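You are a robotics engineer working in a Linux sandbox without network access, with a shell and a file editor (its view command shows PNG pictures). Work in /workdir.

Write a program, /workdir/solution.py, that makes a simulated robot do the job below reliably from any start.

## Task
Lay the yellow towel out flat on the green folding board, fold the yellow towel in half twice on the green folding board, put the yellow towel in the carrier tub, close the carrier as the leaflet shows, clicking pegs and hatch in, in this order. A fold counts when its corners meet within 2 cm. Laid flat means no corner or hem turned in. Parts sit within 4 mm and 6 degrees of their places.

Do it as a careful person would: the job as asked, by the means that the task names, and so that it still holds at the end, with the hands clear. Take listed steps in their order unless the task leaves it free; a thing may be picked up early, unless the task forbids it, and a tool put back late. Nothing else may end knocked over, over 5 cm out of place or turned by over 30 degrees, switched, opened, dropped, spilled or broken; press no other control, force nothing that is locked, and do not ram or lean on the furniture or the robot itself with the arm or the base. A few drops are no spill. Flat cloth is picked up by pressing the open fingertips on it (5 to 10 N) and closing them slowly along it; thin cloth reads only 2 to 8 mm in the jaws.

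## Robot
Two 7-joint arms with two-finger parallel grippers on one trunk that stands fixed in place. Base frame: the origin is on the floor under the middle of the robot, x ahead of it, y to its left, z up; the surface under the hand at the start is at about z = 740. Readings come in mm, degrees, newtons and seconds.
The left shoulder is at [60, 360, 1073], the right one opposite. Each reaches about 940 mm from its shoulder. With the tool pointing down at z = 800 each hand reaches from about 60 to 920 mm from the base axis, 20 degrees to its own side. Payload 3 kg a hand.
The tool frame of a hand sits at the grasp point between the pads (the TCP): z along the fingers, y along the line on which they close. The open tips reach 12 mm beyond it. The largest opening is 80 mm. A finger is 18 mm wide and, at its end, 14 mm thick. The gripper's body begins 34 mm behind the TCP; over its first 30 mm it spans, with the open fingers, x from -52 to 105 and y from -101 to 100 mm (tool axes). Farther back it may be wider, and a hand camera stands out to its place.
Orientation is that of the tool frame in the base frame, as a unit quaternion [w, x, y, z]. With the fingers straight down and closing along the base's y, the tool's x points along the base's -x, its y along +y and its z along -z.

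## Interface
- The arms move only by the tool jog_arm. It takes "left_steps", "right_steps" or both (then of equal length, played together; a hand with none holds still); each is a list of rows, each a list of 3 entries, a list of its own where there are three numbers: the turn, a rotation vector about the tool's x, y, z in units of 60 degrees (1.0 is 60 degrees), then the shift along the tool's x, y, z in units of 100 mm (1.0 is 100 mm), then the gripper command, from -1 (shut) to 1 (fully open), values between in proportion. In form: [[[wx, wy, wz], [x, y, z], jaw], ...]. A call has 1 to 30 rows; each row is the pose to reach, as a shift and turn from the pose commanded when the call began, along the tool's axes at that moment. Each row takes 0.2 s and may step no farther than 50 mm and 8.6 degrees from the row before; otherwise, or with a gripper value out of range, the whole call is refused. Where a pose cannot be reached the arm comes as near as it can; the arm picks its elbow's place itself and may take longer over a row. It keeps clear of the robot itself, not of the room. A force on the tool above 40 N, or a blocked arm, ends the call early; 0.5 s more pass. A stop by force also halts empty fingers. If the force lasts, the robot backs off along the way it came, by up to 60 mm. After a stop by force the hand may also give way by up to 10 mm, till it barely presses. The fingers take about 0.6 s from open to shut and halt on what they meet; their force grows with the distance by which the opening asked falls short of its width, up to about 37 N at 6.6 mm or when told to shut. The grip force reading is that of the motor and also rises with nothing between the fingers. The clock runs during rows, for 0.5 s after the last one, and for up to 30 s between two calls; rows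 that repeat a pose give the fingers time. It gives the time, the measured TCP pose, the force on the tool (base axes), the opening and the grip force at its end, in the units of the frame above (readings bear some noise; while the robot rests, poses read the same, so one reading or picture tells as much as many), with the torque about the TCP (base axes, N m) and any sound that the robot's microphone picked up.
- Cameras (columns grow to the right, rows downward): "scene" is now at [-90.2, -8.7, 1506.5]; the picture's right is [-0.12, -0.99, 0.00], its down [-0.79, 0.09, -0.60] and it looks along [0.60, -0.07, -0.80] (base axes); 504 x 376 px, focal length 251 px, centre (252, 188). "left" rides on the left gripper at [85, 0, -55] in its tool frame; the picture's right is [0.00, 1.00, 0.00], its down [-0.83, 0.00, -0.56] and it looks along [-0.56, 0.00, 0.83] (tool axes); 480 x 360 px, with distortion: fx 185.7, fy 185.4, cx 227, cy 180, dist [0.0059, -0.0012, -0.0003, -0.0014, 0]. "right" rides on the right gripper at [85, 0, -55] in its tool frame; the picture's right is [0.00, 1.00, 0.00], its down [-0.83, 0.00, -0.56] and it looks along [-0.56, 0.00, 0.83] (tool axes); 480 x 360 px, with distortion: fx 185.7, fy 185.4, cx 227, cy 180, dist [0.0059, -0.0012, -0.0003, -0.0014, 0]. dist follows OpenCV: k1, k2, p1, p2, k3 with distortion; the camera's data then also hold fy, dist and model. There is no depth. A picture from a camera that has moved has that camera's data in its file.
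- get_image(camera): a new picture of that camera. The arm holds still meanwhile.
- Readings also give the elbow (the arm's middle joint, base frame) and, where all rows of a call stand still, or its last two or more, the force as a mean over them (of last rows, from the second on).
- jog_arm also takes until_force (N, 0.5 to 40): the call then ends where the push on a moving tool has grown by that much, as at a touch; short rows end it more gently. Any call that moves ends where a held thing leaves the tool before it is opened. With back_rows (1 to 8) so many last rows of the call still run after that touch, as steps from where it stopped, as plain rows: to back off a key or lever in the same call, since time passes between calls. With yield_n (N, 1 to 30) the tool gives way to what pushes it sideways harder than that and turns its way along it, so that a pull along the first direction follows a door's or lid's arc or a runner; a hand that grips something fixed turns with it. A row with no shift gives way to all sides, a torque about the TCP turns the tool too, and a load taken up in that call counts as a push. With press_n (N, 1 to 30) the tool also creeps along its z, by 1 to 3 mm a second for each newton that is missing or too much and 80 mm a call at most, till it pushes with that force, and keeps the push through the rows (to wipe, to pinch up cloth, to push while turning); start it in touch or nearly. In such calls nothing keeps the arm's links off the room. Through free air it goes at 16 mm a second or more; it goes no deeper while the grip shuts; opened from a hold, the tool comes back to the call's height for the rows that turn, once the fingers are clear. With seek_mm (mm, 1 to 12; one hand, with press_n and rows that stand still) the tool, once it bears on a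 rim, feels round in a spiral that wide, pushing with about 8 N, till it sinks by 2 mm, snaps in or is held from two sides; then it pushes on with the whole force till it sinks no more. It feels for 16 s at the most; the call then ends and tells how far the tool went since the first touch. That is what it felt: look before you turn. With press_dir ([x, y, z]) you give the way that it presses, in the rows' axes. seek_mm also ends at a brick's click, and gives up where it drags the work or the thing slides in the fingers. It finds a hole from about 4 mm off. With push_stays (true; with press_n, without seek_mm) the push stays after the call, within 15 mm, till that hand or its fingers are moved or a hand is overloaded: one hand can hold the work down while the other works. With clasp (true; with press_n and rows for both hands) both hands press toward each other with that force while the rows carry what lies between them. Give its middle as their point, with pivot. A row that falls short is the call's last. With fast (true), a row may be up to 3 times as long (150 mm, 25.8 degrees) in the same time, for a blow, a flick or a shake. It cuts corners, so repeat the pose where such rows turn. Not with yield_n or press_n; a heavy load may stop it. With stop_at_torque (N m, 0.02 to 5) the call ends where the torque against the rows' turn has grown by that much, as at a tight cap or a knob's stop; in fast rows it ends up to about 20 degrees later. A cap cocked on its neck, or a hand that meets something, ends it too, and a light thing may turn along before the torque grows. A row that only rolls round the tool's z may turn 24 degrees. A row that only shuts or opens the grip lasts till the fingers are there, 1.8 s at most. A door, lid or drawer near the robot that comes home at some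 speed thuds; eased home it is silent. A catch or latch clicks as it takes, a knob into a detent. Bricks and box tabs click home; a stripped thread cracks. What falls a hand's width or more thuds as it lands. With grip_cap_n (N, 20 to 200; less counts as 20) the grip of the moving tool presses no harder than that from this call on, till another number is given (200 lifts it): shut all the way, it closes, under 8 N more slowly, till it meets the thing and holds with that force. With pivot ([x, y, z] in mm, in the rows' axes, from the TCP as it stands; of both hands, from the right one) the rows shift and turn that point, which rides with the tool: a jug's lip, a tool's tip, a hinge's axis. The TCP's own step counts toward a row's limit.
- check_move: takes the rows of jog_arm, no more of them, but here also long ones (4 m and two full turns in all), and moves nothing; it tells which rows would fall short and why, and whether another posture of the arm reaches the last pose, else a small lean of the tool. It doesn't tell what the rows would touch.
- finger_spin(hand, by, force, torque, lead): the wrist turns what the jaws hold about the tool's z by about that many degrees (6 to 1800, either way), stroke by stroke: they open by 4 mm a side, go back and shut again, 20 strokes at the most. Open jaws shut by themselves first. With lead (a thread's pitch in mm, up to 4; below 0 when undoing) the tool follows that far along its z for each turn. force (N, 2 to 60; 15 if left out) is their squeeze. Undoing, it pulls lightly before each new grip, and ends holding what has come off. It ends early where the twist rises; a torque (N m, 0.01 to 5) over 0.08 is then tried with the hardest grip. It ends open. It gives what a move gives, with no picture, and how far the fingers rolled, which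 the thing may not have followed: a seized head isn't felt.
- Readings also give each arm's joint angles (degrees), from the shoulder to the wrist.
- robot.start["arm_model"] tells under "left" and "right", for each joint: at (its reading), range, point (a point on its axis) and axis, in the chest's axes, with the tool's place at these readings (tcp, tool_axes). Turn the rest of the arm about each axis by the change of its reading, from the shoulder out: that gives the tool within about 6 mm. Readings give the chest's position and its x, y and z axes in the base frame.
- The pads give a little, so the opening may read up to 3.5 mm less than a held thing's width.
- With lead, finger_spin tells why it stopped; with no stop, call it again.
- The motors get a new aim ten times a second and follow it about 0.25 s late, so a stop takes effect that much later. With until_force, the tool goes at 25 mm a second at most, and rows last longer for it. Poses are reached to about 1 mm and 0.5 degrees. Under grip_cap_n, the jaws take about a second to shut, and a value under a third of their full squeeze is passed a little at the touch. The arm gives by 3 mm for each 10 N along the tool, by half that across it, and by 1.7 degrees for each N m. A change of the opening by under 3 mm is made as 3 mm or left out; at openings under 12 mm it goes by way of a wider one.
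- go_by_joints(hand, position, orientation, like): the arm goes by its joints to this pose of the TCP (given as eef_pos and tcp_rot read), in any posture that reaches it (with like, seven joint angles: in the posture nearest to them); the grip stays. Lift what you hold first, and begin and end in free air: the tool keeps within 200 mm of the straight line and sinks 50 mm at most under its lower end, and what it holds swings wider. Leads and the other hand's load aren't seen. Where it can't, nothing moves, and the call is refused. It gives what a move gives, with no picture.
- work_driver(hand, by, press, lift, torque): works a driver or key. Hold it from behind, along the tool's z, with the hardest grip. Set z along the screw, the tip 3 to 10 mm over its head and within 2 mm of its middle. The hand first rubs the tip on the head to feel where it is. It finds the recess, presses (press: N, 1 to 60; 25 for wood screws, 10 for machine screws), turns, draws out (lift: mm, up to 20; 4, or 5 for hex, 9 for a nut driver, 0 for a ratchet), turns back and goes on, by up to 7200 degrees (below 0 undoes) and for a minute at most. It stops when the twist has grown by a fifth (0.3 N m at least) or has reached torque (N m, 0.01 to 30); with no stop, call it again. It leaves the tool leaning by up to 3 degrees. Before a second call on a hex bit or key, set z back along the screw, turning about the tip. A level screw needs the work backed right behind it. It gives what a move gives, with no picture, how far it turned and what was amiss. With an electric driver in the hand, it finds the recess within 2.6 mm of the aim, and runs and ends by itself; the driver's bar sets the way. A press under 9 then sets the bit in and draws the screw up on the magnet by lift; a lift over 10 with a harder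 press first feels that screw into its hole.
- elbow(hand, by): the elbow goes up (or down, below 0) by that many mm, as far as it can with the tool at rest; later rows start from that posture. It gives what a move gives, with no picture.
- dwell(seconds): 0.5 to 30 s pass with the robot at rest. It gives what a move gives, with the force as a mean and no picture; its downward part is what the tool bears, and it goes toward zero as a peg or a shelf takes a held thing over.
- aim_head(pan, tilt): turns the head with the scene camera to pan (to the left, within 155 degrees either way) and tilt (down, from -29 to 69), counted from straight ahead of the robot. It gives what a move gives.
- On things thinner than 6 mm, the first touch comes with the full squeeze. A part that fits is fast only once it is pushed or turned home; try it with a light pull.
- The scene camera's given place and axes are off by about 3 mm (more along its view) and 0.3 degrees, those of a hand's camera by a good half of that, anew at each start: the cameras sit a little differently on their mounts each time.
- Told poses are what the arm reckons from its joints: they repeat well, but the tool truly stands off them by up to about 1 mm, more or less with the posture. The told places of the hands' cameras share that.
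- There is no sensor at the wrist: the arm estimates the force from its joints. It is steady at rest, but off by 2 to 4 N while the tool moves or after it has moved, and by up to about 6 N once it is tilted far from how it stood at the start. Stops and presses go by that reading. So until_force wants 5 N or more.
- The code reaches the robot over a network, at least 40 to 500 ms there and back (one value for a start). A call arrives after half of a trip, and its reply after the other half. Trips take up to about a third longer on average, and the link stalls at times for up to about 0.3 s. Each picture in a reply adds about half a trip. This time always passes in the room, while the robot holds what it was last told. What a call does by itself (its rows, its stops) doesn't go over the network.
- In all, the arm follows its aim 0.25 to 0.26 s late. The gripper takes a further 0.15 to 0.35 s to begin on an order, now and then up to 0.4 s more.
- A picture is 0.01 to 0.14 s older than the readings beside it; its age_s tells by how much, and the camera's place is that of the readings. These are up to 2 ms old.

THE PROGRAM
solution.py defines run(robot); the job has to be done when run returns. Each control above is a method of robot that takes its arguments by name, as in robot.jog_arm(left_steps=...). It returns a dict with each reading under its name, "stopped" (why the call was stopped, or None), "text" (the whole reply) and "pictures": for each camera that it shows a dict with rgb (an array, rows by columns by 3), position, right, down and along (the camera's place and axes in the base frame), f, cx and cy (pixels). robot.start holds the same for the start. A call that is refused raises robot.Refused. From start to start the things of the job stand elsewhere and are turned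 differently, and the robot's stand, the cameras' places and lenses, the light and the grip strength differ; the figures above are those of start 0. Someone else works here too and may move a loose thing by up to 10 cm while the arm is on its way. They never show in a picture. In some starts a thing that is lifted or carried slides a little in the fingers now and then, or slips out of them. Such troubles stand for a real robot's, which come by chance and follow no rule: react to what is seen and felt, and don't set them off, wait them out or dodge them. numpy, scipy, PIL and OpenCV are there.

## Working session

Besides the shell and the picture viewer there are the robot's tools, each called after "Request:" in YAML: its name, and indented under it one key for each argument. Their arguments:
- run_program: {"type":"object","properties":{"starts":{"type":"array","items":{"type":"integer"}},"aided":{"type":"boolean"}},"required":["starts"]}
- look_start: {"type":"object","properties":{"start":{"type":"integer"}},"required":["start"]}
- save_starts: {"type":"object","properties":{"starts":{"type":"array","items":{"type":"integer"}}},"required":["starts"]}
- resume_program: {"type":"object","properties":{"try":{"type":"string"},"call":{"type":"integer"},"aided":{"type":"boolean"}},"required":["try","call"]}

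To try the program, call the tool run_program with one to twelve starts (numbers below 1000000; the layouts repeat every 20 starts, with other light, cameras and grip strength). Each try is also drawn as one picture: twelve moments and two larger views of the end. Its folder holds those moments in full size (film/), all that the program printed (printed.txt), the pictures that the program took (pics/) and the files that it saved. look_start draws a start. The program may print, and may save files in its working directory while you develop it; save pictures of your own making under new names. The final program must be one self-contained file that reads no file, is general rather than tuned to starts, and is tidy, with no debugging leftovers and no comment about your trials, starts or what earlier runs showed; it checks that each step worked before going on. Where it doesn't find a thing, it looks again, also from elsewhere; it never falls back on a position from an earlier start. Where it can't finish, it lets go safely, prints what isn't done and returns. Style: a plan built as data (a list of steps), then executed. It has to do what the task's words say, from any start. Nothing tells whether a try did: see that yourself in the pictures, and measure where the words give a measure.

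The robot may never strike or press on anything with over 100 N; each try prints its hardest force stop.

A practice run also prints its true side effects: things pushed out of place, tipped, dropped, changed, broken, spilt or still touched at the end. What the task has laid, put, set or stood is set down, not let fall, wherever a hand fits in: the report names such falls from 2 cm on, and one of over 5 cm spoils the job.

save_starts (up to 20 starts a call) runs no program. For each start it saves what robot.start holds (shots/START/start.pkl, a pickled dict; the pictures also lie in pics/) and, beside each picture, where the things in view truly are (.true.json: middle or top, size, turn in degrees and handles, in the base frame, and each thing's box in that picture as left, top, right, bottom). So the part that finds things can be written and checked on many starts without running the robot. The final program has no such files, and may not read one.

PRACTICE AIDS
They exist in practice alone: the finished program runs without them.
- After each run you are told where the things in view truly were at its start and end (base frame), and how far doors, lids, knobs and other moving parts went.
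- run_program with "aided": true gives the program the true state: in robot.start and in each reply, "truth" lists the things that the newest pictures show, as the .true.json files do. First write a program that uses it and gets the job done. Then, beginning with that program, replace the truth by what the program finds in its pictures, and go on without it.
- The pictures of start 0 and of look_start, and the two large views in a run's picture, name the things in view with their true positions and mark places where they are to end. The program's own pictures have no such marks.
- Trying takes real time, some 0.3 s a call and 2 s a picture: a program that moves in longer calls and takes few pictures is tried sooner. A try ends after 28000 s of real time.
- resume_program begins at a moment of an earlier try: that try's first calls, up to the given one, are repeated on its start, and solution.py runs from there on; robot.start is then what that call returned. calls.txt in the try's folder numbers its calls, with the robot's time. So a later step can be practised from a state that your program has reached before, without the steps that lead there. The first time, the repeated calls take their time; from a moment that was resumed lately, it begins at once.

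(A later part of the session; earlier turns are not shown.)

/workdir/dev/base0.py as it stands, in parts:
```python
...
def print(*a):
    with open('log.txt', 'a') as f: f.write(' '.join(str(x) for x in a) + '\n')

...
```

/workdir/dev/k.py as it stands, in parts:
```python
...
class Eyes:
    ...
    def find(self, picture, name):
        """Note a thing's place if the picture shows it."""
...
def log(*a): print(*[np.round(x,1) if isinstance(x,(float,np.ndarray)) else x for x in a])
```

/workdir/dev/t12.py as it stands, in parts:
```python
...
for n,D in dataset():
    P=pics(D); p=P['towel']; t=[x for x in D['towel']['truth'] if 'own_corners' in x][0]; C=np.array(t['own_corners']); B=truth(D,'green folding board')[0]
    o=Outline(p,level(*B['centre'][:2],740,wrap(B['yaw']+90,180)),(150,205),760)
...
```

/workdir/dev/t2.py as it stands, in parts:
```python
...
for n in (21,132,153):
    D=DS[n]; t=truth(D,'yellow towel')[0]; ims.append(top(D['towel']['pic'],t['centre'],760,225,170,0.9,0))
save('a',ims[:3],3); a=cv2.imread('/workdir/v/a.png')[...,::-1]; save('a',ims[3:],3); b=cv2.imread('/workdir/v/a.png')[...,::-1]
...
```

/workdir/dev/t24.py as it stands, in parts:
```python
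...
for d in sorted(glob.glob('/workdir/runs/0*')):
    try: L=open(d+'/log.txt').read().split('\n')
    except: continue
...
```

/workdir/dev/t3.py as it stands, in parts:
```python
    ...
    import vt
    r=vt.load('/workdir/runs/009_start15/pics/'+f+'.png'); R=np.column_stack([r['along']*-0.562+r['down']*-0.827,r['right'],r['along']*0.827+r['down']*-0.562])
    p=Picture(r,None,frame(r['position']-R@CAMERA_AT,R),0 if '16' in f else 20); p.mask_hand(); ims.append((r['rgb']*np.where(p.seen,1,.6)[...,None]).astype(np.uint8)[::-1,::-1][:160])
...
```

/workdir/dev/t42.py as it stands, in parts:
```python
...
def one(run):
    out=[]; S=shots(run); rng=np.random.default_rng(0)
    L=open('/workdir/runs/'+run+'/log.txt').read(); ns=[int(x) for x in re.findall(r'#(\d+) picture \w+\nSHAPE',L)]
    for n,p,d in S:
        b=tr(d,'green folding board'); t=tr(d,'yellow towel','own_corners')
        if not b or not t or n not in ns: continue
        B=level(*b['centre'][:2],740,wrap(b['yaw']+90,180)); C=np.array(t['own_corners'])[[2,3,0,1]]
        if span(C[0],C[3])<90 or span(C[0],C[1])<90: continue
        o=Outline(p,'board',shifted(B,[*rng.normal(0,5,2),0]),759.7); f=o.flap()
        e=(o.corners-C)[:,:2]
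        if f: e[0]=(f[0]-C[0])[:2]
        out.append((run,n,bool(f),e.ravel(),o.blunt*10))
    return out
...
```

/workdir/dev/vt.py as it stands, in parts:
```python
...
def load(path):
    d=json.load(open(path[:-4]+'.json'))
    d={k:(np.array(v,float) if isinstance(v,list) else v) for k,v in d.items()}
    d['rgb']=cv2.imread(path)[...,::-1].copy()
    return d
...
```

View /workdir/v/a.png

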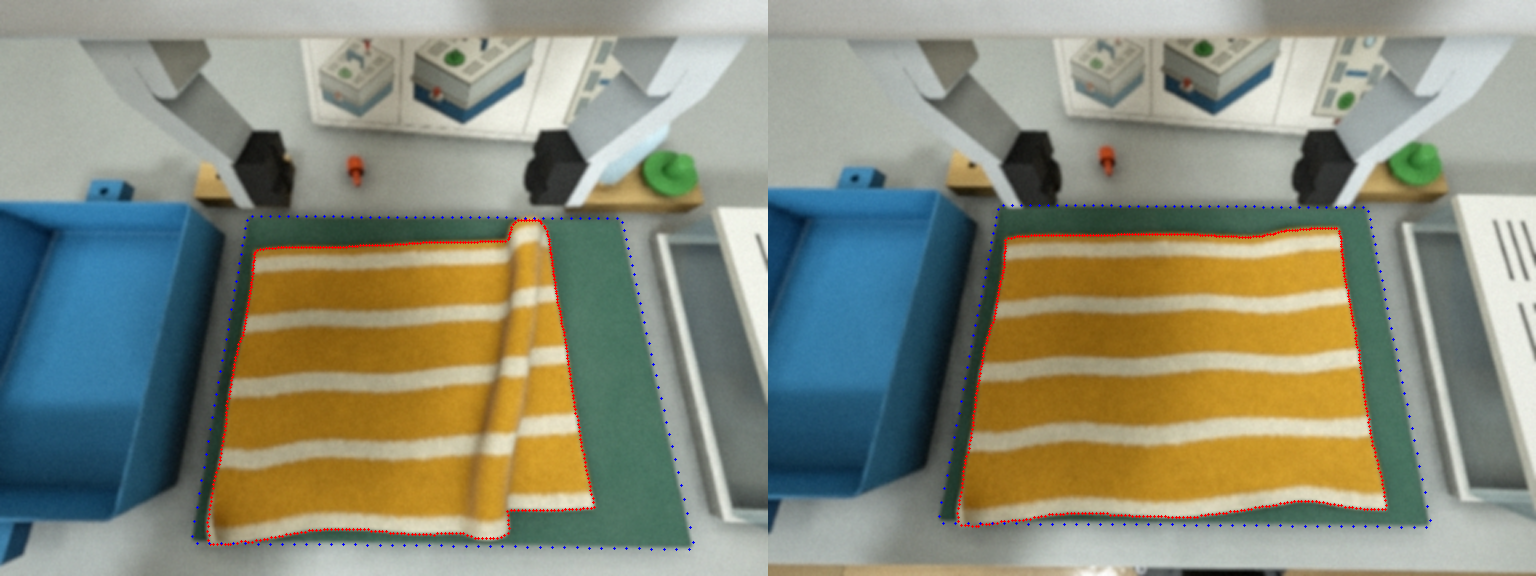

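```bash
cd /workdir/dev; cat > t43.py <<'E'
import sys,glob,re; from k import *; from t15 import shots,tr
import pickle
for pat in sys.argv[1:]:
  for r in sorted(glob.glob('/workdir/runs/'+pat+'_start*')):
    L=open(r+'/log.txt').read(); i=L.find('== fold the towel in half')
    ns=[int(x) for x in re.findall(r'#(\d+) picture \w+\nSHAPE',L[:i])]
    d=pickle.load(open(f'{r}/shot{ns[-1]:03d}.pkl','rb')); t=tr(d,'yellow towel','own_corners'); C=np.array(t['own_corners'])[[2,3,0,1]]
    print(r[-11:],len(ns),C[:,2],np.linalg.norm(C-np.roll(C,-1,0),axis=1),{k:v for k,v in t.items() if k not in('own_corners','name','box','centre','size','yaw','corners')})
print(t)
E
python3 t43.py 034 036 | cut -c1-400
```

```text
034_start40 4 [762. 759. 759. 759.] [350. 250. 350. 255.] {'top_z': 769.0, 'lies_open': 0.98}
034_start41 5 [772. 759. 759. 759.] [345. 250. 353. 250.] {'top_z': 772.0, 'lies_open': 0.98}
034_start42 5 [760. 759. 759. 759.] [351. 250. 354. 254.] {'top_z': 763.0, 'lies_open': 0.99}
034_start43 5 [772. 759. 759. 759.] [343. 248. 353. 249.] {'top_z': 772.0, 'lies_open': 0.97}
034_start45 4 [772. 759. 759. 759.] [346. 251. 348. 250.] {'top_z': 772.0, 'lies_open': 0.98}
034_start46 5 [760. 759. 759. 759.] [351. 254. 354. 254.] {'top_z': 764.0, 'lies_open': 0.98}
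034_start47 5 [772. 759. 759. 759.] [345. 252. 353. 251.] {'top_z': 772.0, 'lies_open': 0.99}
034_start48 5 [778. 759. 759. 759.] [339. 256. 353. 250.] {'top_z': 778.0, 'lies_open': 0.98}
034_start49 5 [771. 759. 759. 759.] [345. 249. 352. 250.] {'top_z': 771.0, 'lies_open': 0.97}
034_start50 5 [763. 759. 759. 759.] [350. 253. 354. 255.] {'top_z': 765.0, 'lies_open': 0.98}
034_start51 5 [770. 759. 759. 759.] [348. 254. 350. 251.] {'top_z': 770.0, 'lies_open': 0.98}
034_start64 5 [771. 759. 759. 759.] [344. 249. 356. 251.] {'top_z': 771.0, 'lies_open': 0.98}
036_start40 5 [760. 759. 759. 759.] [350. 250. 353. 255.] {'top_z': 766.0, 'lies_open': 1.0}
036_start41 5 [769. 759. 759. 759.] [345. 257. 352. 251.] {'top_z': 769.0, 'lies_open': 0.98}
036_start42 5 [764. 759. 759. 759.] [349. 250. 354. 255.] {'top_z': 764.0, 'lies_open': 0.99}
036_start43 5 [763. 759. 759. 759.] [350. 254. 353. 252.] {'top_z': 765.0, 'lies_open': 0.98}
036_start44 4 [759. 759. 759. 759.] [350. 250. 353. 254.] {'top_z': 763.0, 'lies_open': 0.98}
036_start45 4 [760. 759. 759. 759.] [350. 250. 352. 254.] {'top_z': 763.0, 'lies_open': 0.98}
036_start52 20 [759. 759. 756. 759.] [355. 257. 302. 253.] {'top_z': 790.0, 'lies_open': 0.94}
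036_start53 5 [759. 759. 759. 759.] [350. 252. 355. 255.] {'top_z': 764.0, 'lies_open': 0.99}
036_start54 4 [763. 759. 759. 759.] [350. 250. 353. 254.] {'top_z': 764.0, 'lies_open': 0.99}
{'name': 'yellow towel', 'centre': [534.0, 74.0, 759.0], 'corners': [[404.0, -96.0, 759.0], [654.0, -108.0, 759.0], [666.0, 245.0, 759.0], [412.0, 254.0, 763.0]], 'top_z': 764.0, 'own_corners': [[654.0, -108.0, 759.0], [666.0, 245.0, 759.0], [412.0, 254.0, 763.0], [404.0, -96.0, 759.0]], 'lies_open': 0.99}
```

```bash
cd /workdir/runs; ls 034_start48 | head -20; ls; grep -A14 "^FLAP" 034_start48/log.txt | cut -c1-130; grep -A14 "^FLAP" 036_start54/log.txt | cut -c1-130; grep -A14 "^FLAP" 036_start41/log.txt | cut -c1-130
```

```text
calls.txt
film
film.png
log.txt
pics
printed.txt
shot003.pkl
shot005.pkl
shot008.pkl
shot011.pkl
shot025.pkl
shot034.pkl
shot045.pkl
shot056.pkl
shot075.pkl
shot091.pkl
shot093.pkl
shot095.pkl
shot097.pkl
shot111.pkl
002_start0
003_start0
004_start0
004_start1
004_start2
005_start1
005_start10
005_start16
005_start19
005_start4
005_start6
006_start1
006_start10
006_start4
006_start6
007_start1
007_start10
007_start11
007_start19
007_start4
007_start6
008_start10
009_start15
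010_start10
011_start21
011_start28
012_start21
012_start28
013_start107
013_start132
013_start153
013_start175
013_start198
013_start219
013_start23
013_start44
013_start65
013_start86
014_start0
014_start1
014_start2
014_start3
015_start0
015_start1
015_start2
015_start3
015_start4
015_start5
016_start0
016_start1
016_start2
016_start3
016_start4
016_start5
017_start0
017_start1
017_start2
017_start3
018_start0
018_start1
018_start3
019_start0
020_start7
021_start7
022_start2
023_start2
024_start0
024_start11
024_start2
024_start8
025_start0
026_start0
027_start0
028_start0
029_start0
030_start0
031_start0
032_start3
033_start0
033_start15
033_start19
033_start2
033_start3
033_start8
034_start40
034_start41
034_start42
034_start43
034_start45
034_start46
034_start47
034_start48
034_start49
034_start50
034_start51
034_start64
035_start40
036_start40
036_start41
036_start42
036_start43
036_start44
036_start45
036_start52
036_start53
036_start54
FLAP [387.1,138.1,759.7] [291.4,278.2,759.7]
#12 t33 go_ l [160.,959.8,1080.2] F [-1,-2,2] op 80.0 g 0 J [-73,10,-8,104,2,66,-2]  
#13 t35 jog r [160.2,-959.7,1080.1] F [0,2,0] op 33.7 g 0 J [-74,10,-7,104,1,66,-1]  
#14 t41 go_ r [377.9,151.4,905.] F [-1,0,0] op 33.7 g 0 J [47,22,12,116,-6,43,-152]  
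#15 t43 jog r [378.3,151.6,820.8] F [-1,1,0] op 33.7 g 0 J [47,32,11,115,-10,34,-149]  
#16 t44 jog r [378.,150.8,780.3] F [-1,1,1] op 33.5 g 0 J [48,37,10,114,-12,30,-149]  
#17 t46 jog r [378.4,150.9,774.5] F [-2,-1,5] op 33.5 g 0 J [48,37,10,114,-12,30,-149]  {'press_n': 6}
#18 t54 jog r [378.5,151.5,774.2] F [-3,2,6] op 3.6 g 8 J [48,37,10,114,-13,30,-148]  {'press_n': 6}
#19 t57 jog r [303.1,260.2,781.7] F [0,0,1] op 3.6 g 8 J [58,45,11,98,-13,39,-138]  
#20 t59 jog r [303.1,260.1,781.4] F [-1,0,0] op 39.6 g 0 J [58,45,11,98,-13,39,-138]  
#21 t60 jog r [297.9,268.2,851.6] F [-1,1,0] op 39.6 g 0 J [57,38,14,98,-12,45,-138]  
#22 t62 jog r [297.8,268.8,920.] F [-1,1,0] op 39.6 g 0 J [56,32,16,98,-10,52,-139]  
#23 t66 go_ r [159.4,-959.7,1080.1] F [0,1,1] op 39.6 g 0 J [-74,10,-7,104,2,66,-2]  
#24 t70 go_ l [482.7,126.4,971.] F [0,0,1] op 80.0 g 0 J [26,5,0,125,9,66,22]  
#25 picture left
FLAP [504.3,109.8,759.7] [410.2,257.3,759.7]
#14 t34 go_ l [596.5,635.1,1023.8] F [0,0,-1] op 80.0 g 0 J [-24,17,-5,102,5,70,9]  
#15 t36 go_ l [159.3,959.8,1079.8] F [1,0,-1] op 80.0 g 0 J [-74,10,-7,104,1,66,-2]  
#16 t39 jog r [160.,-960.,1079.8] F [0,0,2] op 33.8 g 0 J [-72,10,-9,104,2,66,-2]  
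#17 t42 go_ r [671.6,-536.1,994.2] F [0,-2,0] op 33.8 g 0 J [-8,20,-8,104,3,57,5]  
#18 t44 go_ r [495.4,123.5,905.] F [0,0,2] op 33.8 g 0 J [54,29,-6,104,4,48,13]  
#19 t45 jog r [495.9,123.8,821.] F [-1,-1,2] op 33.8 g 0 J [52,37,-5,104,5,39,12]  
#20 t47 jog r [495.8,122.8,779.5] F [1,-1,1] op 33.8 g 0 J [52,42,-4,102,5,36,12]  
#21 t48 jog r [495.8,122.9,775.4] F [0,-1,5] op 33.8 g 0 J [52,43,-4,102,5,36,12]  {'press_n': 6}
#22 t52 jog r [495.7,123.2,775.1] F [-1,1,6] op 2.5 g 23 J [52,43,-4,102,5,35,12]  {'press_n': 6}
#23 t56 jog r [421.8,239.6,782.5] F [-1,-1,2] op 2.5 g 23 J [61,49,-3,88,3,43,25]  
#24 t57 jog r [421.7,239.6,782.3] F [-1,-1,2] op 39.5 g 0 J [61,49,-3,88,3,43,25]  
#25 t59 jog r [415.7,247.7,852.4] F [0,-2,0] op 39.5 g 0 J [62,42,-3,89,2,49,26]  
#26 t60 jog r [415.5,247.5,920.2] F [-1,0,1] op 39.5 g 0 J [62,36,-3,88,2,56,26]  
#27 t64 go_ r [712.7,-478.5,1006.4] F [0,-1,2] op 39.5 g 0 J [-7,23,-3,96,2,61,12]  
FLAP [499.1,-36.,759.7] [407.,109.6,759.7]
#12 t26 jog r [589.4,-40.8,971.1] F [2,0,-1] op 34.6 g 0 J [33,27,-5,93,11,76,24]  
#13 t28 go_ r [490.3,-22.4,905.3] F [3,0,0] op 34.6 g 0 J [42,14,-4,128,1,38,5]  
#14 t29 jog r [490.3,-22.3,820.8] F [-2,2,1] op 34.6 g 0 J [41,24,-3,128,3,28,4]  
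#15 t31 jog r [490.4,-22.5,778.6] F [2,1,-1] op 34.6 g 0 J [41,30,-3,126,3,24,4]  
#16 t32 jog r [491.,-22.4,773.9] F [0,0,6] op 34.2 g 0 J [40,31,-2,126,3,23,3]  {'press_n': 6}
#17 t36 jog r [490.4,-20.3,774.4] F [1,3,6] op 3.2 g 31 J [41,31,-2,126,3,23,4]  {'press_n': 6}
#18 t39 jog r [419.3,91.9,781.2] F [1,1,0] op 3.2 g 30 J [52,33,-1,120,1,27,19]  
#19 t41 jog r [419.1,91.9,781.3] F [1,1,0] op 40.3 g 0 J [52,33,-1,120,1,27,19]  
#20 t43 jog r [413.8,100.3,851.7] F [0,1,-1] op 40.3 g 0 J [53,24,0,121,0,35,20]  
#21 t45 jog r [413.8,100.4,851.8] F [0,1,0] op 79.9 g 0 J [53,24,0,121,0,35,20]  
#22 t46 jog r [413.8,100.5,919.4] F [1,2,0] op 79.9 g 0 J [53,17,0,120,0,43,20]  
#23 t47 go_ r [589.9,-52.5,970.8] F [2,1,-1] op 79.9 g 0 J [32,26,-6,95,11,76,23]  
#24 picture right
SHAPE [[404,117],[414,-199],[676,-204],[661,101]] len [315,261,305,257] blunt [1.1,1.1,1.5,1.2] hid 0.0 area 80.3
```

```bash
cd /workdir/runs; for r in 034_start*; do echo "-- $r"; grep "TRUE2\|TRUE4\|LAYERS\|AIM\|TOP" $r/log.txt | uniq | cut -c1-100 | sed 's/  */ /g' | awk '{printf "%s |", $0; if ($1!="TRUE2") printf "\n"}' | head -8; done
```

```text
-- 034_start40
 TRUE2 B [[414,168],[415,-188]] T-B [[-8,6],[-2,9]] |LAYERS [406.6,169.5] -12.4 8.8 [409.1,-174.5] -14.6 9.3 |
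 TRUE2 B [[416,168],[416,-188]] T-B [[-3,10],[1,11]] |LAYERS [412.3,172.] -13.3 9.0 [412.6,-172.7] -14.6 10.7 |
 TRUE2 B [[409,145],[433,-195]] T-B [[-9,-1],[-11,28]] |AIM 12.0 [401.8,144.9] -11.5 [403.8,140.9] |
 TRUE4 BL [409,145,759] TL [-9,-1,6] TR [-7,2,12] BR [-9,-11,18] GAP 14.2 |
TOP [402.,134.,778.] 2.0 11.8 miss [1.8,6.9,0.] |
 TRUE4 BL [409,145,759] TL [-9,-1,6] TR [-7,2,12] BR [-9,-11,18] GAP 14.2 |
 TRUE4 BL [380,281,998] TL [0,13,8] TR [-1,13,23] BR [-7,7,25] GAP 13.0 |
 TRUE4 BL [524,371,747] TL [0,13,1] TR [4,16,11] BR [-6,17,16] GAP 18.0 |
-- 034_start41
 TRUE2 B [[474,147],[458,-206]] T-B [[-10,2],[-5,7]] |LAYERS [459.5,149.6] -13.7 9.5 [451.1,-197.8] -13.6 4.8 |
 TRUE2 B [[475,148],[458,-205]] T-B [[-3,10],[-2,12]] |LAYERS [468.5,158.] -13.0 9.7 [454.1,-190.2] -11.6 11.0 |
 TRUE2 B [[465,95],[470,-250]] T-B [[-9,-5],[-12,21]] |AIM 47.3 [453.5,95.] -11.6 [455.3,90.9] |
 TRUE4 BL [465,93,759] TL [-12,-1,9] TR [-11,5,16] BR [-13,-8,20] GAP 15.3 |
TOP [453.1,86.8,778.] 1.7 11.1 miss [2.3,4.1,0.] |
 TRUE4 BL [465,93,759] TL [-12,-1,9] TR [-11,5,16] BR [-13,-8,20] GAP 15.3 |
 TRUE4 BL [467,227,1001] TL [6,9,7] TR [12,9,24] BR [-3,-3,40] GAP 19.2 |
 TRUE4 BL [623,311,747] TL [-1,21,1] TR [13,21,6] BR [2,15,19] GAP 24.7 |
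-- 034_start42
 TRUE2 B [[524,292],[530,-65]] T-B [[-10,6],[-8,11]] |LAYERS [512.7,291.9] -13.7 9.3 [521.3,-51.7] -12.9 10.6 |
 TRUE2 B [[525,292],[531,-65]] T-B [[-5,9],[-5,12]] |LAYERS [519.3,294.7] -13.6 9.8 [524.3,-50.1] -11.9 11.5 |
 TRUE2 B [[516,241],[547,-106]] T-B [[-11,-2],[-14,14]] |AIM 42.0 [506.8,239.7] -11.7 [508.9,235.8] |
 TRUE4 BL [516,240,759] TL [-11,-2,5] TR [-10,3,11] BR [-9,-8,18] GAP 12.0 |
TOP [510.4,231.8,778.] 2.1 10.3 miss [-1.5,4.,0.] |
 TRUE4 BL [516,240,759] TL [-11,-2,5] TR [-10,3,11] BR [-9,-8,18] GAP 12.0 |
 TRUE4 BL [525,376,998] TL [5,9,9] TR [-1,16,24] BR [-4,11,31] GAP 16.0 |
 TRUE4 BL [662,481,751] TL [-1,16,-4] TR [4,21,10] BR [-2,21,21] GAP 21.4 |
-- 034_start43
 TRUE2 B [[444,96],[437,-259]] T-B [[-6,4],[-2,9]] |LAYERS [432.9,99.] -13.5 9.7 [430.4,-249.] -14.0 7.7 |
 TRUE2 B [[444,96],[437,-259]] T-B [[1,9],[0,13]] |LAYERS [440.4,104.5] -13.4 9.3 [433.8,-246.6] -7.8 10.4 |
 TRUE2 B [[436,47],[451,-301]] T-B [[-6,-4],[-13,14]] |AIM 42.1 [429.8,47.5] -11.3 [431.7,43.5] |
 TRUE4 BL [436,47,759] TL [-8,-1,13] TR [-1,-4,15] BR [-3,-12,20] GAP 12.4 |
TOP [434.7,34.1,778.] 1.7 13.1 miss [-2.9,9.4,0.] |
 TRUE4 BL [436,47,759] TL [-8,4,13] TR [-1,3,16] BR [-6,-4,20] GAP 8.9 |
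TOP [432.7,42.6,778.] 2.8 8.2 miss [-0.9,0.9,0.] |
 TRUE4 BL [436,47,759] TL [-8,4,13] TR [-1,3,16] BR [-6,-4,20] GAP 8.9 |
-- 034_start45
 TRUE2 B [[523,293],[520,-63]] T-B [[-3,2],[-3,8]] |LAYERS [516.8,295.2] -12.4 9.4 [514.4,-51.8] -14.5 8.8 |
 TRUE2 B [[525,294],[520,-63]] T-B [[3,5],[-1,11]] |LAYERS [524.9,297.9] -12.4 10.0 [517.1,-49.5] -10.4 10.6 |
 TRUE2 B [[516,245],[536,-101]] T-B [[-2,-3],[-13,14]] |AIM 39.6 [512.,244.5] -12.5 [514.,240.5] |
 TRUE4 BL [515,243,759] TL [-4,-1,11] TR [0,0,15] BR [-2,-10,20] GAP 10.2 |
TOP [515.7,232.6,778.] 3.8 12.3 miss [-1.7,8.,0.] |
 TRUE4 BL [515,243,759] TL [-3,3,11] TR [0,2,15] BR [-4,-4,20] GAP 7.2 |
TOP [514.9,239.8,778.] 3.9 7.6 miss [-0.9,0.8,0.] |
 TRUE4 BL [515,243,759] TL [-3,3,11] TR [0,2,15] BR [-4,-4,20] GAP 7.2 |
-- 034_start46
 TRUE2 B [[485,100],[461,-256]] T-B [[-7,6],[-1,9]] |LAYERS [475.5,96.3] -13.3 10.0 [456.1,-242.7] -13.5 8.8 |
 TRUE2 B [[486,100],[462,-255]] T-B [[-2,10],[1,10]] |LAYERS [482.9,101.7] -13.5 9.3 [458.3,-240.1] -13.9 10.5 |
 TRUE2 B [[473,42],[474,-301]] T-B [[-9,0],[-10,24]] |AIM 49.5 [467.9,44.] -11.0 [469.6,39.9] |
 TRUE4 BL [472,40,759] TL [-8,0,6] TR [-2,5,12] BR [-7,-7,18] GAP 13.0 |
TOP [466.9,33.8,778.] 1.0 10.2 miss [2.7,6.2,0.] |
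 TRUE4 BL [472,40,759] TL [-8,0,6] TR [-2,5,12] BR [-7,-7,18] GAP 13.0 |
 TRUE4 BL [483,193,991] TL [4,4,16] TR [2,-3,31] BR [-6,-9,39] GAP 16.4 |
 TRUE4 BL [625,281,752] TL [5,11,15] TR [14,3,24] BR [-1,14,35] GAP 18.6 |
-- 034_start47
 TRUE2 B [[462,293],[453,-62]] T-B [[-9,-1],[-3,6]] |LAYERS [449.6,294.3] -13.5 8.5 [445.3,-51.] -14.5 6.6 |
 TRUE2 B [[463,294],[454,-62]] T-B [[-2,5],[0,11]] |LAYERS [457.6,300.3] -13.2 9.3 [448.5,-46.4] -11.0 10.4 |
 TRUE2 B [[456,238],[466,-101]] T-B [[-9,-7],[-11,25]] |AIM 46.5 [445.4,236.5] -11.4 [447.3,232.4] |
 TRUE4 BL [455,236,759] TL [-11,-3,10] TR [-5,6,15] BR [-10,-9,20] GAP 15.8 |
TOP [446.1,231.3,778.] 2.0 11.9 miss [1.2,1.1,0.] |
 TRUE4 BL [455,236,759] TL [-11,-3,10] TR [-5,6,15] BR [-10,-9,20] GAP 15.8 |
 TRUE4 BL [470,384,1002] TL [6,4,7] TR [13,0,25] BR [-13,-7,40] GAP 26.9 |
 TRUE4 BL [602,490,747] TL [6,17,3] TR [18,15,10] BR [-1,7,21] GAP 23.4 |
-- 034_start48
 TRUE2 B [[425,287],[435,-69]] T-B [[-6,-1],[-2,9]] |LAYERS [414.1,291.5] -13.1 9.4 [426.4,-56.] -13.8 10.4 |
 TRUE2 B [[427,288],[436,-68]] T-B [[-3,1],[0,11]] |LAYERS [420.9,294.2] -12.9 9.4 [429.9,-54.1] -13.1 11.7 |
 TRUE2 B [[421,240],[453,-101]] T-B [[-8,-10],[-14,21]] |AIM 36.6 [410.8,233.8] -11.3 [412.9,229.8] |
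 TRUE4 BL [420,239,759] TL [-10,-4,13] TR [-6,-3,18] BR [-10,-15,20] GAP 18.0 |
TOP [412.,225.3,778.] 4.0 13.6 miss [0.8,4.5,0.] |
 TRUE4 BL [420,239,759] TL [-10,-4,13] TR [-6,-3,18] BR [-10,-15,20] GAP 18.0 |
 TRUE4 BL [377,379,990] TL [7,9,12] TR [2,8,27] BR [-3,7,25] GAP 11.4 |
 TRUE4 BL [519,468,755] TL [0,20,2] TR [0,19,11] BR [-8,21,14] GAP 22.5 |
-- 034_start49
 TRUE2 B [[432,151],[408,-203]] T-B [[-8,-3],[23,1]] |LAYERS [420.9,149.5] -13.5 8.6 [426.6,-196.5] 17.5 4.6 |
 TRUE2 B [[433,151],[406,-203]] T-B [[-2,-2],[10,3]] |LAYERS [428.2,149.3] -13.8 8.6 [413.1,-195.4] 6.7 5.2 |
 TRUE2 B [[433,151],[406,-203]] T-B [[-2,-2],[6,3]] |LAYERS [428.4,149.9] -13.3 9.1 [409.7,-194.] -11.7 5.2 |
 TRUE2 B [[433,152],[406,-203]] T-B [[-1,5],[6,10]] |LAYERS [430.1,158.] -12.6 9.8 [409.9,-189.4] -12.0 7.2 |
 TRUE2 B [[433,152],[406,-202]] T-B [[0,11],[6,13]] |LAYERS [431.3,163.1] -12.0 9.7 [409.5,-186.4] 0.4 10.6 |
 TRUE2 B [[423,87],[416,-260]] T-B [[-4,-2],[-4,28]] |AIM 58.7 [418.4,88.4] -10.5 [420.2,84.3] |
 TRUE4 BL [423,85,759] TL [-6,2,9] TR [-2,9,15] BR [-11,-1,19] GAP 13.5 |
TOP [413.3,88.9,778.] 1.7 5.2 miss [6.8,-4.6,0.] |
-- 034_start50
 TRUE2 B [[453,150],[433,-206]] T-B [[-4,3],[-1,5]] |LAYERS [448.6,148.] -12.7 8.5 [431.4,-198.3] -11.9 5.2 |
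 TRUE2 B [[455,151],[434,-206]] T-B [[2,9],[0,11]] |LAYERS [457.,154.4] -12.8 8.9 [433.3,-191.9] -7.5 10.5 |
 TRUE2 B [[444,85],[445,-256]] T-B [[-4,0],[-11,22]] |AIM 52.9 [440.2,88.9] -12.0 [441.9,84.8] |
 TRUE4 BL [443,84,759] TL [-3,0,7] TR [-1,4,13] BR [-4,-7,18] GAP 11.4 |
TOP [442.6,76.5,778.] 2.3 11.2 miss [-0.8,8.3,0.] |
 TRUE4 BL [443,84,759] TL [-2,4,7] TR [0,9,13] BR [-4,0,20] GAP 9.8 |
TOP [443.9,83.8,778.] 3.1 7.6 miss [-2.,0.9,0.] |
 TRUE4 BL [443,84,759] TL [-2,4,7] TR [0,9,13] BR [-4,0,20] GAP 9.8 |
-- 034_start51
 TRUE2 B [[449,195],[436,-160]] T-B [[-9,3],[-3,9]] |LAYERS [440.1,196.7] -13.5 8.9 [432.,-147.] -13.6 10.1 |
 TRUE2 B [[450,196],[437,-159]] T-B [[-4,4],[0,10]] |LAYERS [445.3,199.1] -13.6 9.8 [434.4,-146.] -12.4 11.0 |
 TRUE2 B [[442,143],[452,-203]] T-B [[-10,-4],[-13,16]] |AIM 42.7 [433.5,142.2] -11.0 [435.4,138.2] |
 TRUE4 BL [442,141,759] TL [-12,-2,9] TR [-7,7,14] BR [-10,-6,20] GAP 13.3 |
TOP [434.8,137.,778.] 1.6 11.2 miss [0.6,1.1,0.] |
 TRUE4 BL [442,141,759] TL [-12,-2,9] TR [-7,7,14] BR [-10,-6,20] GAP 13.3 |
 TRUE4 BL [433,277,1006] TL [5,7,6] TR [6,3,21] BR [-2,10,17] GAP 10.6 |
 TRUE4 BL [597,349,752] TL [2,19,4] TR [9,22,12] BR [-4,29,6] GAP 29.3 |
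-- 034_start64
 TRUE2 B [[460,144],[452,-210]] T-B [[-2,4],[-1,7]] |LAYERS [452.9,146.3] -12.2 9.5 [446.2,-198.5] -14.1 7.0 |
 TRUE2 B [[461,144],[452,-209]] T-B [[2,9],[2,10]] |LAYERS [459.2,152.] -12.4 9.5 [449.8,-195.3] -8.5 11.1 |
 TRUE2 B [[452,84],[465,-257]] T-B [[-6,-4],[-10,24]] |AIM 51.5 [443.8,83.2] -12.2 [445.7,79.2] |
 TRUE4 BL [452,84,759] TL [-9,-1,10] TR [-4,3,15] BR [-10,-8,19] GAP 12.8 |
TOP [445.1,77.3,778.] 2.5 10.2 miss [0.5,1.8,0.] |
 TRUE4 BL [452,84,759] TL [-9,-1,10] TR [-4,3,15] BR [-10,-8,19] GAP 12.8 |
 TRUE4 BL [477,232,998] TL [4,7,12] TR [3,3,31] BR [-4,2,32] GAP 9.4 |
 TRUE4 BL [612,326,747] TL [4,20,7] TR [11,17,19] BR [1,20,28] GAP 20.4 |
```

```bash
cd /workdir/runs; for r in 036_start{40,41,42,43,44,45,53,54}; do echo "-- $r"; grep "TRUE2\|TRUE4\|LAYERS\|AIM\|TOP\|VARIANT\|SNAP pressed" $r/log.txt | uniq | cut -c1-100 | sed 's/  */ /g; s/\/workdir.*//' | awk '{printf "%s |", $0; if ($1!="TRUE2") printf "\n"}' | head -14; done
```

```text
-- 036_start40
 TRUE2 B [[409,167],[408,-189]] T-B [[13,11],[-4,13]] |LAYERS [419.9,169.5] 19.5 10.4 [403.5,-174.9] -3.4 10.6 |
 TRUE2 B [[408,167],[409,-190]] T-B [[-1,11],[1,13]] |LAYERS [406.3,169.8] 1.3 9.5 [410.2,-176.1] 3.4 10.1 |
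 TRUE2 B [[403,142],[428,-199]] T-B [[-5,2],[-11,22]] |AIM 9.8 [399.9,143.5] -1.2 [403.,135.6] |
 TRUE4 BL [403,141,759] TL [-5,2,6] TR [0,7,12] BR [-6,-6,17] GAP 14.3 |
TOP [398.6,137.9,778.] -6.8 7.2 miss [4.5,-2.3,0.] |
VARIANT (24, 6)  |
 TRUE4 BL [403,141,759] TL [-5,2,6] TR [0,7,12] BR [-6,-6,17] GAP 14.3 |
SNAP pressed z 768.4 op 79.7 [19,0,-9] [23,-2,-3] [24,5,3] [19,-10,8] |
 TRUE4 BL [378,287,1001] TL [4,2,17] TR [-4,-7,42] BR [-14,-13,43] GAP 23.4 |
 TRUE4 BL [529,369,747] TL [6,10,4] TR [12,3,19] BR [0,5,24] GAP 12.4 |
-- 036_start41
 TRUE2 B [[458,142],[457,-214]] T-B [[18,11],[-5,17]] |LAYERS [472.2,152.7] 18.4 9.3 [452.9,-195.5] -2.6 13.7 |
 TRUE2 B [[458,142],[457,-214]] T-B [[4,11],[-6,17]] |LAYERS [459.9,152.1] 4.5 9.6 [452.7,-196.8] -3.0 13.3 |
 TRUE2 B [[458,142],[458,-214]] T-B [[4,11],[-1,16]] |LAYERS [459.5,151.9] 3.2 9.5 [458.,-196.9] 1.4 13.5 |
 TRUE2 B [[450,93],[474,-254]] T-B [[1,0],[-13,17]] |AIM 41.0 [448.6,96.6] 3.7 [449.2,88.6] |
 TRUE4 BL [450,93,759] TL [-1,1,9] TR [-2,6,15] BR [-7,-4,19] GAP 11.2 |
TOP [443.5,93.1,778.] -6.8 7.5 miss [5.7,-4.4,0.] |
VARIANT (32, 6)  |
 TRUE4 BL [450,93,759] TL [-1,1,9] TR [-2,6,15] BR [-7,-4,19] GAP 11.2 |
SNAP pressed z 772.1 op 79.9 [24,3,-13] [25,3,-6] [28,6,1] [30,-16,-5] |
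 TRUE4 BL [479,238,988] TL [3,6,16] TR [8,9,27] BR [2,17,21] GAP 17.1 |
 TRUE4 BL [620,324,747] TL [8,4,6] TR [18,8,10] BR [12,21,5] GAP 24.2 |
-- 036_start42
 TRUE2 B [[509,289],[515,-66]] T-B [[18,14],[-6,16]] |LAYERS [526.,298.8] 17.7 8.9 [511.2,-50.7] -3.0 12.5 |
 TRUE2 B [[508,289],[515,-66]] T-B [[8,14],[-5,16]] |LAYERS [515.5,297.7] 7.1 10.0 [512.9,-50.5] -2.6 12.9 |
 TRUE2 B [[507,240],[529,-109]] T-B [[6,4],[-16,17]] |AIM 44.8 [513.1,243.3] 5.5 [512.8,235.3] |
 TRUE4 BL [506,237,759] TL [7,5,7] TR [7,10,13] BR [5,5,18] GAP 12.2 |
TOP [513.9,242.,778.] -4.5 4.1 miss [-1.1,-6.7,0.] |
VARIANT (28, 6)  |
 TRUE4 BL [506,237,759] TL [7,5,7] TR [7,10,13] BR [5,5,18] GAP 12.2 |
SNAP pressed z 770.2 op 80.1 [24,-7,-11] [23,1,-5] [26,3,1] [25,-2,7] |
 TRUE4 BL [529,392,995] TL [4,-5,28] TR [8,-11,33] BR [-4,-3,47] GAP 14.4 |
 TRUE4 BL [673,485,747] TL [12,-1,23] TR [15,2,31] BR [13,4,37] GAP 15.1 |
-- 036_start43
 TRUE2 B [[431,94],[437,-262]] T-B [[18,7],[19,9]] |LAYERS [447.,93.1] 22.0 9.6 [455.2,-253.8] 18.5 3.8 |
 TRUE2 B [[429,94],[436,-262]] T-B [[4,7],[9,9]] |LAYERS [432.2,92.3] 21.3 9.7 [445.2,-255.3] 14.6 3.2 |
 TRUE2 B [[428,94],[435,-262]] T-B [[-8,5],[3,8]] |LAYERS [419.4,91.4] 11.8 9.7 [435.9,-255.1] 2.1 4.9 |
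 TRUE2 B [[428,95],[435,-261]] T-B [[-5,10],[2,13]] |LAYERS [421.2,96.5] 15.8 9.9 [436.5,-248.8] 5.1 11.1 |
 TRUE2 B [[428,95],[435,-261]] T-B [[-11,8],[1,14]] |LAYERS [415.2,95.5] 9.4 9.8 [435.8,-248.7] 2.4 11.5 |
 TRUE2 B [[426,58],[449,-291]] T-B [[-10,4],[-7,25]] |AIM 28.9 [415.8,61.5] 13.8 [411.9,53.2] |
 TRUE4 BL [426,56,759] TL [-10,5,6] TR [-14,4,11] BR [-20,-2,16] GAP 20.1 |
TOP [406.6,52.5,778.] -3.7 4.2 miss [5.3,0.7,0.] |
VARIANT (24, 6)  |
 TRUE4 BL [426,56,759] TL [-10,5,6] TR [-14,4,11] BR [-20,-2,16] GAP 20.1 |
SNAP pressed z 768.1 op 80.0 [7,16,-9] [18,14,-4] [21,11,2] [22,3,7] |
 TRUE4 BL [414,172,1008] TL [8,9,-1] TR [4,6,24] BR [-13,-8,40] GAP 27.0 |
 TRUE4 BL [573,259,750] TL [10,7,7] TR [10,11,20] BR [-3,20,26] GAP 20.2 |
-- 036_start44
 TRUE2 B [[441,140],[449,-216]] T-B [[18,8],[16,11]] |LAYERS [457.1,137.8] 19.5 11.2 [465.,-205.7] 19.0 4.1 |
 TRUE2 B [[441,140],[449,-216]] T-B [[5,8],[5,11]] |LAYERS [446.2,139.5] 11.2 9.4 [453.3,-205.8] 8.9 6.2 |
 TRUE2 B [[441,141],[449,-216]] T-B [[6,12],[5,17]] |LAYERS [446.8,143.7] 10.9 9.4 [452.8,-202.9] 10.7 9.5 |
 TRUE2 B [[438,94],[460,-257]] T-B [[4,3],[-2,21]] |AIM 40.6 [443.7,97.8] 7.6 [442.5,89.7] |
 TRUE4 BL [438,92,759] TL [4,3,5] TR [6,8,12] BR [-7,-1,17] GAP 15.8 |
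TOP [433.5,90.4,778.] -12.2 5.9 miss [9.,-0.6,0.] |
 TRUE4 BL [438,92,759] TL [10,4,6] TR [12,9,12] BR [-1,0,17] GAP 15.8 |
TOP [440.7,93.9,778.] -9.1 4.4 miss [1.8,-4.2,0.] |
VARIANT (32, 6)  |
 TRUE4 BL [438,92,759] TL [10,4,6] TR [12,9,12] BR [-1,0,17] GAP 15.8 |
SNAP pressed z 774.3 op 79.9 [30,1,-15] [26,11,-9] [27,18,-3] [31,1,1] |
-- 036_start45
 TRUE2 B [[509,289],[517,-68]] T-B [[19,13],[-1,14]] |LAYERS [525.4,296.6] 18.6 9.4 [515.5,-51.4] 1.3 13.3 |
 TRUE2 B [[506,288],[517,-68]] T-B [[8,14],[-1,14]] |LAYERS [513.4,294.8] 6.8 9.9 [516.,-53.] -0.3 12.6 |
 TRUE2 B [[500,244],[534,-103]] T-B [[4,3],[-13,15]] |AIM 36.5 [505.4,247.7] 4.0 [505.9,239.8] |
 TRUE4 BL [500,243,759] TL [4,3,5] TR [5,8,12] BR [0,-2,18] GAP 11.2 |
TOP [501.,244.3,778.] -6.4 5.7 miss [4.9,-4.5,0.] |
VARIANT (28, 6)  |
 TRUE4 BL [500,243,759] TL [4,3,5] TR [5,8,12] BR [0,-2,18] GAP 11.2 |
SNAP pressed z 770.8 op 79.8 [25,-3,-12] [25,3,-6] [27,8,0] [26,-3,6] |
 TRUE4 BL [529,386,1000] TL [3,7,14] TR [4,6,24] BR [-4,0,41] GAP 10.0 |
 TRUE4 BL [660,485,747] TL [17,-2,0] TR [25,-3,2] BR [21,2,13] GAP 25.2 |
-- 036_start53
 TRUE2 B [[418,197],[422,-159]] T-B [[15,7],[15,9]] |LAYERS [431.7,196.9] 23.3 9.3 [437.3,-150.] 16.3 4.6 |
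 TRUE2 B [[415,197],[421,-160]] T-B [[0,5],[5,10]] |LAYERS [416.4,194.3] 17.8 9.9 [427.,-150.5] 9.3 5.7 |
 TRUE2 B [[415,198],[421,-159]] T-B [[-8,9],[5,16]] |LAYERS [407.,198.8] 13.8 9.9 [426.8,-147.2] 10.2 8.7 |
 TRUE2 B [[414,198],[420,-158]] T-B [[-11,9],[5,16]] |LAYERS [403.3,198.7] 9.1 10.3 [426.4,-145.8] 9.2 9.5 |
 TRUE2 B [[415,148],[434,-202]] T-B [[-10,4],[-2,24]] |AIM 43.8 [403.4,151.9] 9.4 [401.8,143.7] |
 TRUE4 BL [415,146,759] TL [-10,4,5] TR [-14,4,11] BR [-23,-4,15] GAP 23.3 |
TOP [394.5,142.6,778.] -4.9 4.5 miss [7.2,1.1,0.] |
VARIANT (32, 6)  |
 TRUE4 BL [415,146,759] TL [-10,4,5] TR [-14,4,11] BR [-23,-4,15] GAP 23.3 |
SNAP pressed z 773.1 op 79.8 [15,17,-15] [24,15,-10] [26,14,-5] [34,-5,-7] |
 TRUE4 BL [371,279,999] TL [13,6,2] TR [17,6,12] BR [15,17,10] GAP 22.7 |
 TRUE4 BL [517,369,751] TL [8,16,4] TR [12,21,9] BR [9,36,1] GAP 37.1 |
-- 036_start54
 TRUE2 B [[467,294],[464,-62]] T-B [[-3,7],[-4,10]] |LAYERS [462.1,295.9] -1.5 8.9 [457.,-50.8] -3.2 8.3 |
 TRUE2 B [[468,294],[464,-62]] T-B [[-5,7],[1,10]] |LAYERS [462.2,295.4] -1.6 9.6 [462.2,-51.5] 1.1 8.0 |
 TRUE2 B [[459,236],[481,-112]] T-B [[-7,0],[0,3]] |AIM 48.9 [451.3,235.8] -10.1 [458.8,227.9] |
 TRUE4 BL [459,234,759] TL [-7,1,8] TR [4,6,14] BR [-2,-7,19] GAP 14.3 |
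TOP [460.5,228.2,778.] -5.9 12.0 miss [-1.6,-0.4,0.] |
VARIANT (28, 6)  |
 TRUE4 BL [459,234,759] TL [-7,1,8] TR [4,6,14] BR [-2,-7,19] GAP 14.3 |
SNAP pressed z 772.8 op 79.6 [26,-1,-14] [30,-5,-8] [27,6,-2] [22,-8,5] |
 TRUE4 BL [479,382,1001] TL [-2,12,13] TR [1,-1,28] BR [-12,-5,39] GAP 19.7 |
 TRUE4 BL [615,486,747] TL [2,17,8] TR [9,12,27] BR [-2,9,34] GAP 17.1 |
```

```bash
cd /workdir/runs; for r in 034_start* 033_start*; do echo "$r $(sed -n '/== set the cover/,/== click the near/p' $r/log.txt | grep 'LACK\|PUSH\|CHECK\|TROUBLE' | cut -c1-70 | tr '\n' '|' | cut -c1-330)"; done; sed -n '/== click the near/,$p' 034_start42/log.txt | grep -v "^#" | cut -c1-170 | head -40
```

```text
034_start40 LACK [0.1,-0.2,-0.2] [1.3,-0.5,-2.1] [23.,-6.,-13.]|CHECK cover [-0.4,1.4,0.] 98.7 |
034_start41 LACK [0.3,-0.2,0.1] [0.,2.2,-2.1] [-18.,-2.,13.]|CHECK cover [0.1,1.2,0.] 99.6 |
034_start42 LACK [-0.1,0.4,-0.1] [-2.2,0.3,-2.8] [8.,-18.,-8.]|CHECK cover [0.5,0.1,0.] 99.1 |
034_start43 LACK [1.3,0.3,0.8] [-1.4,-0.4,-1.4] [27.,-18.,14.]|CHECK cover [-0.1,-0.2,0.] 96.9 |
034_start45 LACK [0.6,0.1,7.8] [-1.6,-0.8,-2.1] [4.,-20.,-11.]|PUSH 12 {'seek_mm': 7} [-5.9,2.6,-0.7]|CHECK cover [-6.,2.3,0.] 97.4 |CHECK cover [-9.2,0.9,0.] 53.0 |TROUBLE Trouble('the cover is not in its place') |LACK [0.2,0.1,8.4] [-0.1,0.1,-1.6] [6.,-3.,5.]|PUSH 12 {'seek_mm': 7} [-7.,-3.5,-1.]|CHECK cover [-6.9,-3.5,0.] 98.2 |CHECK cov
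034_start46 LACK [0.5,-0.3,-0.9] [0.,-0.5,-3.2] [13.,-4.,15.]|CHECK cover [-0.8,0.2,0.] 98.7 |
034_start47 LACK [0.6,-0.1,-0.6] [-1.,2.1,-1.9] [-26.,-12.,-15.]|CHECK cover [-0.9,0.,0.] 96.5 |
034_start48 LACK [0.2,-0.1,8.6] [-0.2,0.4,-2.1] [10.,10.,-9.]|PUSH 12 {'seek_mm': 7} [1.1,0.9,-0.4]|CHECK cover [-0.9,0.4,0.] 96.0 |
034_start49 LACK [0.5,0.3,-0.7] [1.7,1.,-0.5] [-14.,11.,25.]|CHECK cover [-0.9,0.9,0.] 99.5 |
034_start50 LACK [-0.3,0.5,0.3] [-1.3,-2.1,-0.9] [27.,-17.,-4.]|CHECK cover [-0.1,-0.3,0.] 100.0 |
034_start51 LACK [0.3,-0.,-0.5] [0.1,1.5,-0.2] [-31.,-2.,16.]|CHECK cover [0.6,0.7,0.] 99.1 |
034_start64 LACK [0.4,0.1,8.7] [0.6,-1.2,-0.4] [1.,3.,10.]|PUSH 12 {'seek_mm': 7} [1.3,-0.4,-0.2]|CHECK cover [0.3,1.3,0.] 99.1 |
033_start0 
033_start15 
033_start19 
033_start2 
033_start3 
033_start8 
== click the near peg in 175
PLAN peg near direct inf best 3.4 left [635.7,506.6,876.] take z [0,0,-10] 0.0 put z [-2,0,-10] 0.0 w 35 53
CORR peg near [-0.2,-0.7,0.] 0.1 86.3
TROUBLE Trouble('the peg near is not in the jaws as it should be') 
== click the near peg in 189
PLAN peg near direct inf best inf left home
TROUBLE Trouble('there is no way to take the peg near to its place') 
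== click the near peg in 199
PLAN peg near direct inf best inf left home
TROUBLE Trouble('there is no way to take the peg near to its place') 
== click the near peg in 204
PLAN peg near direct inf best inf left home
TROUBLE Trouble('there is no way to take the peg near to its place') 
END 211 441.5 ['click the near peg in', 'click the far peg in', 'click the hatch in', 'stand the bottle in the cover', 'take the hands away']
```

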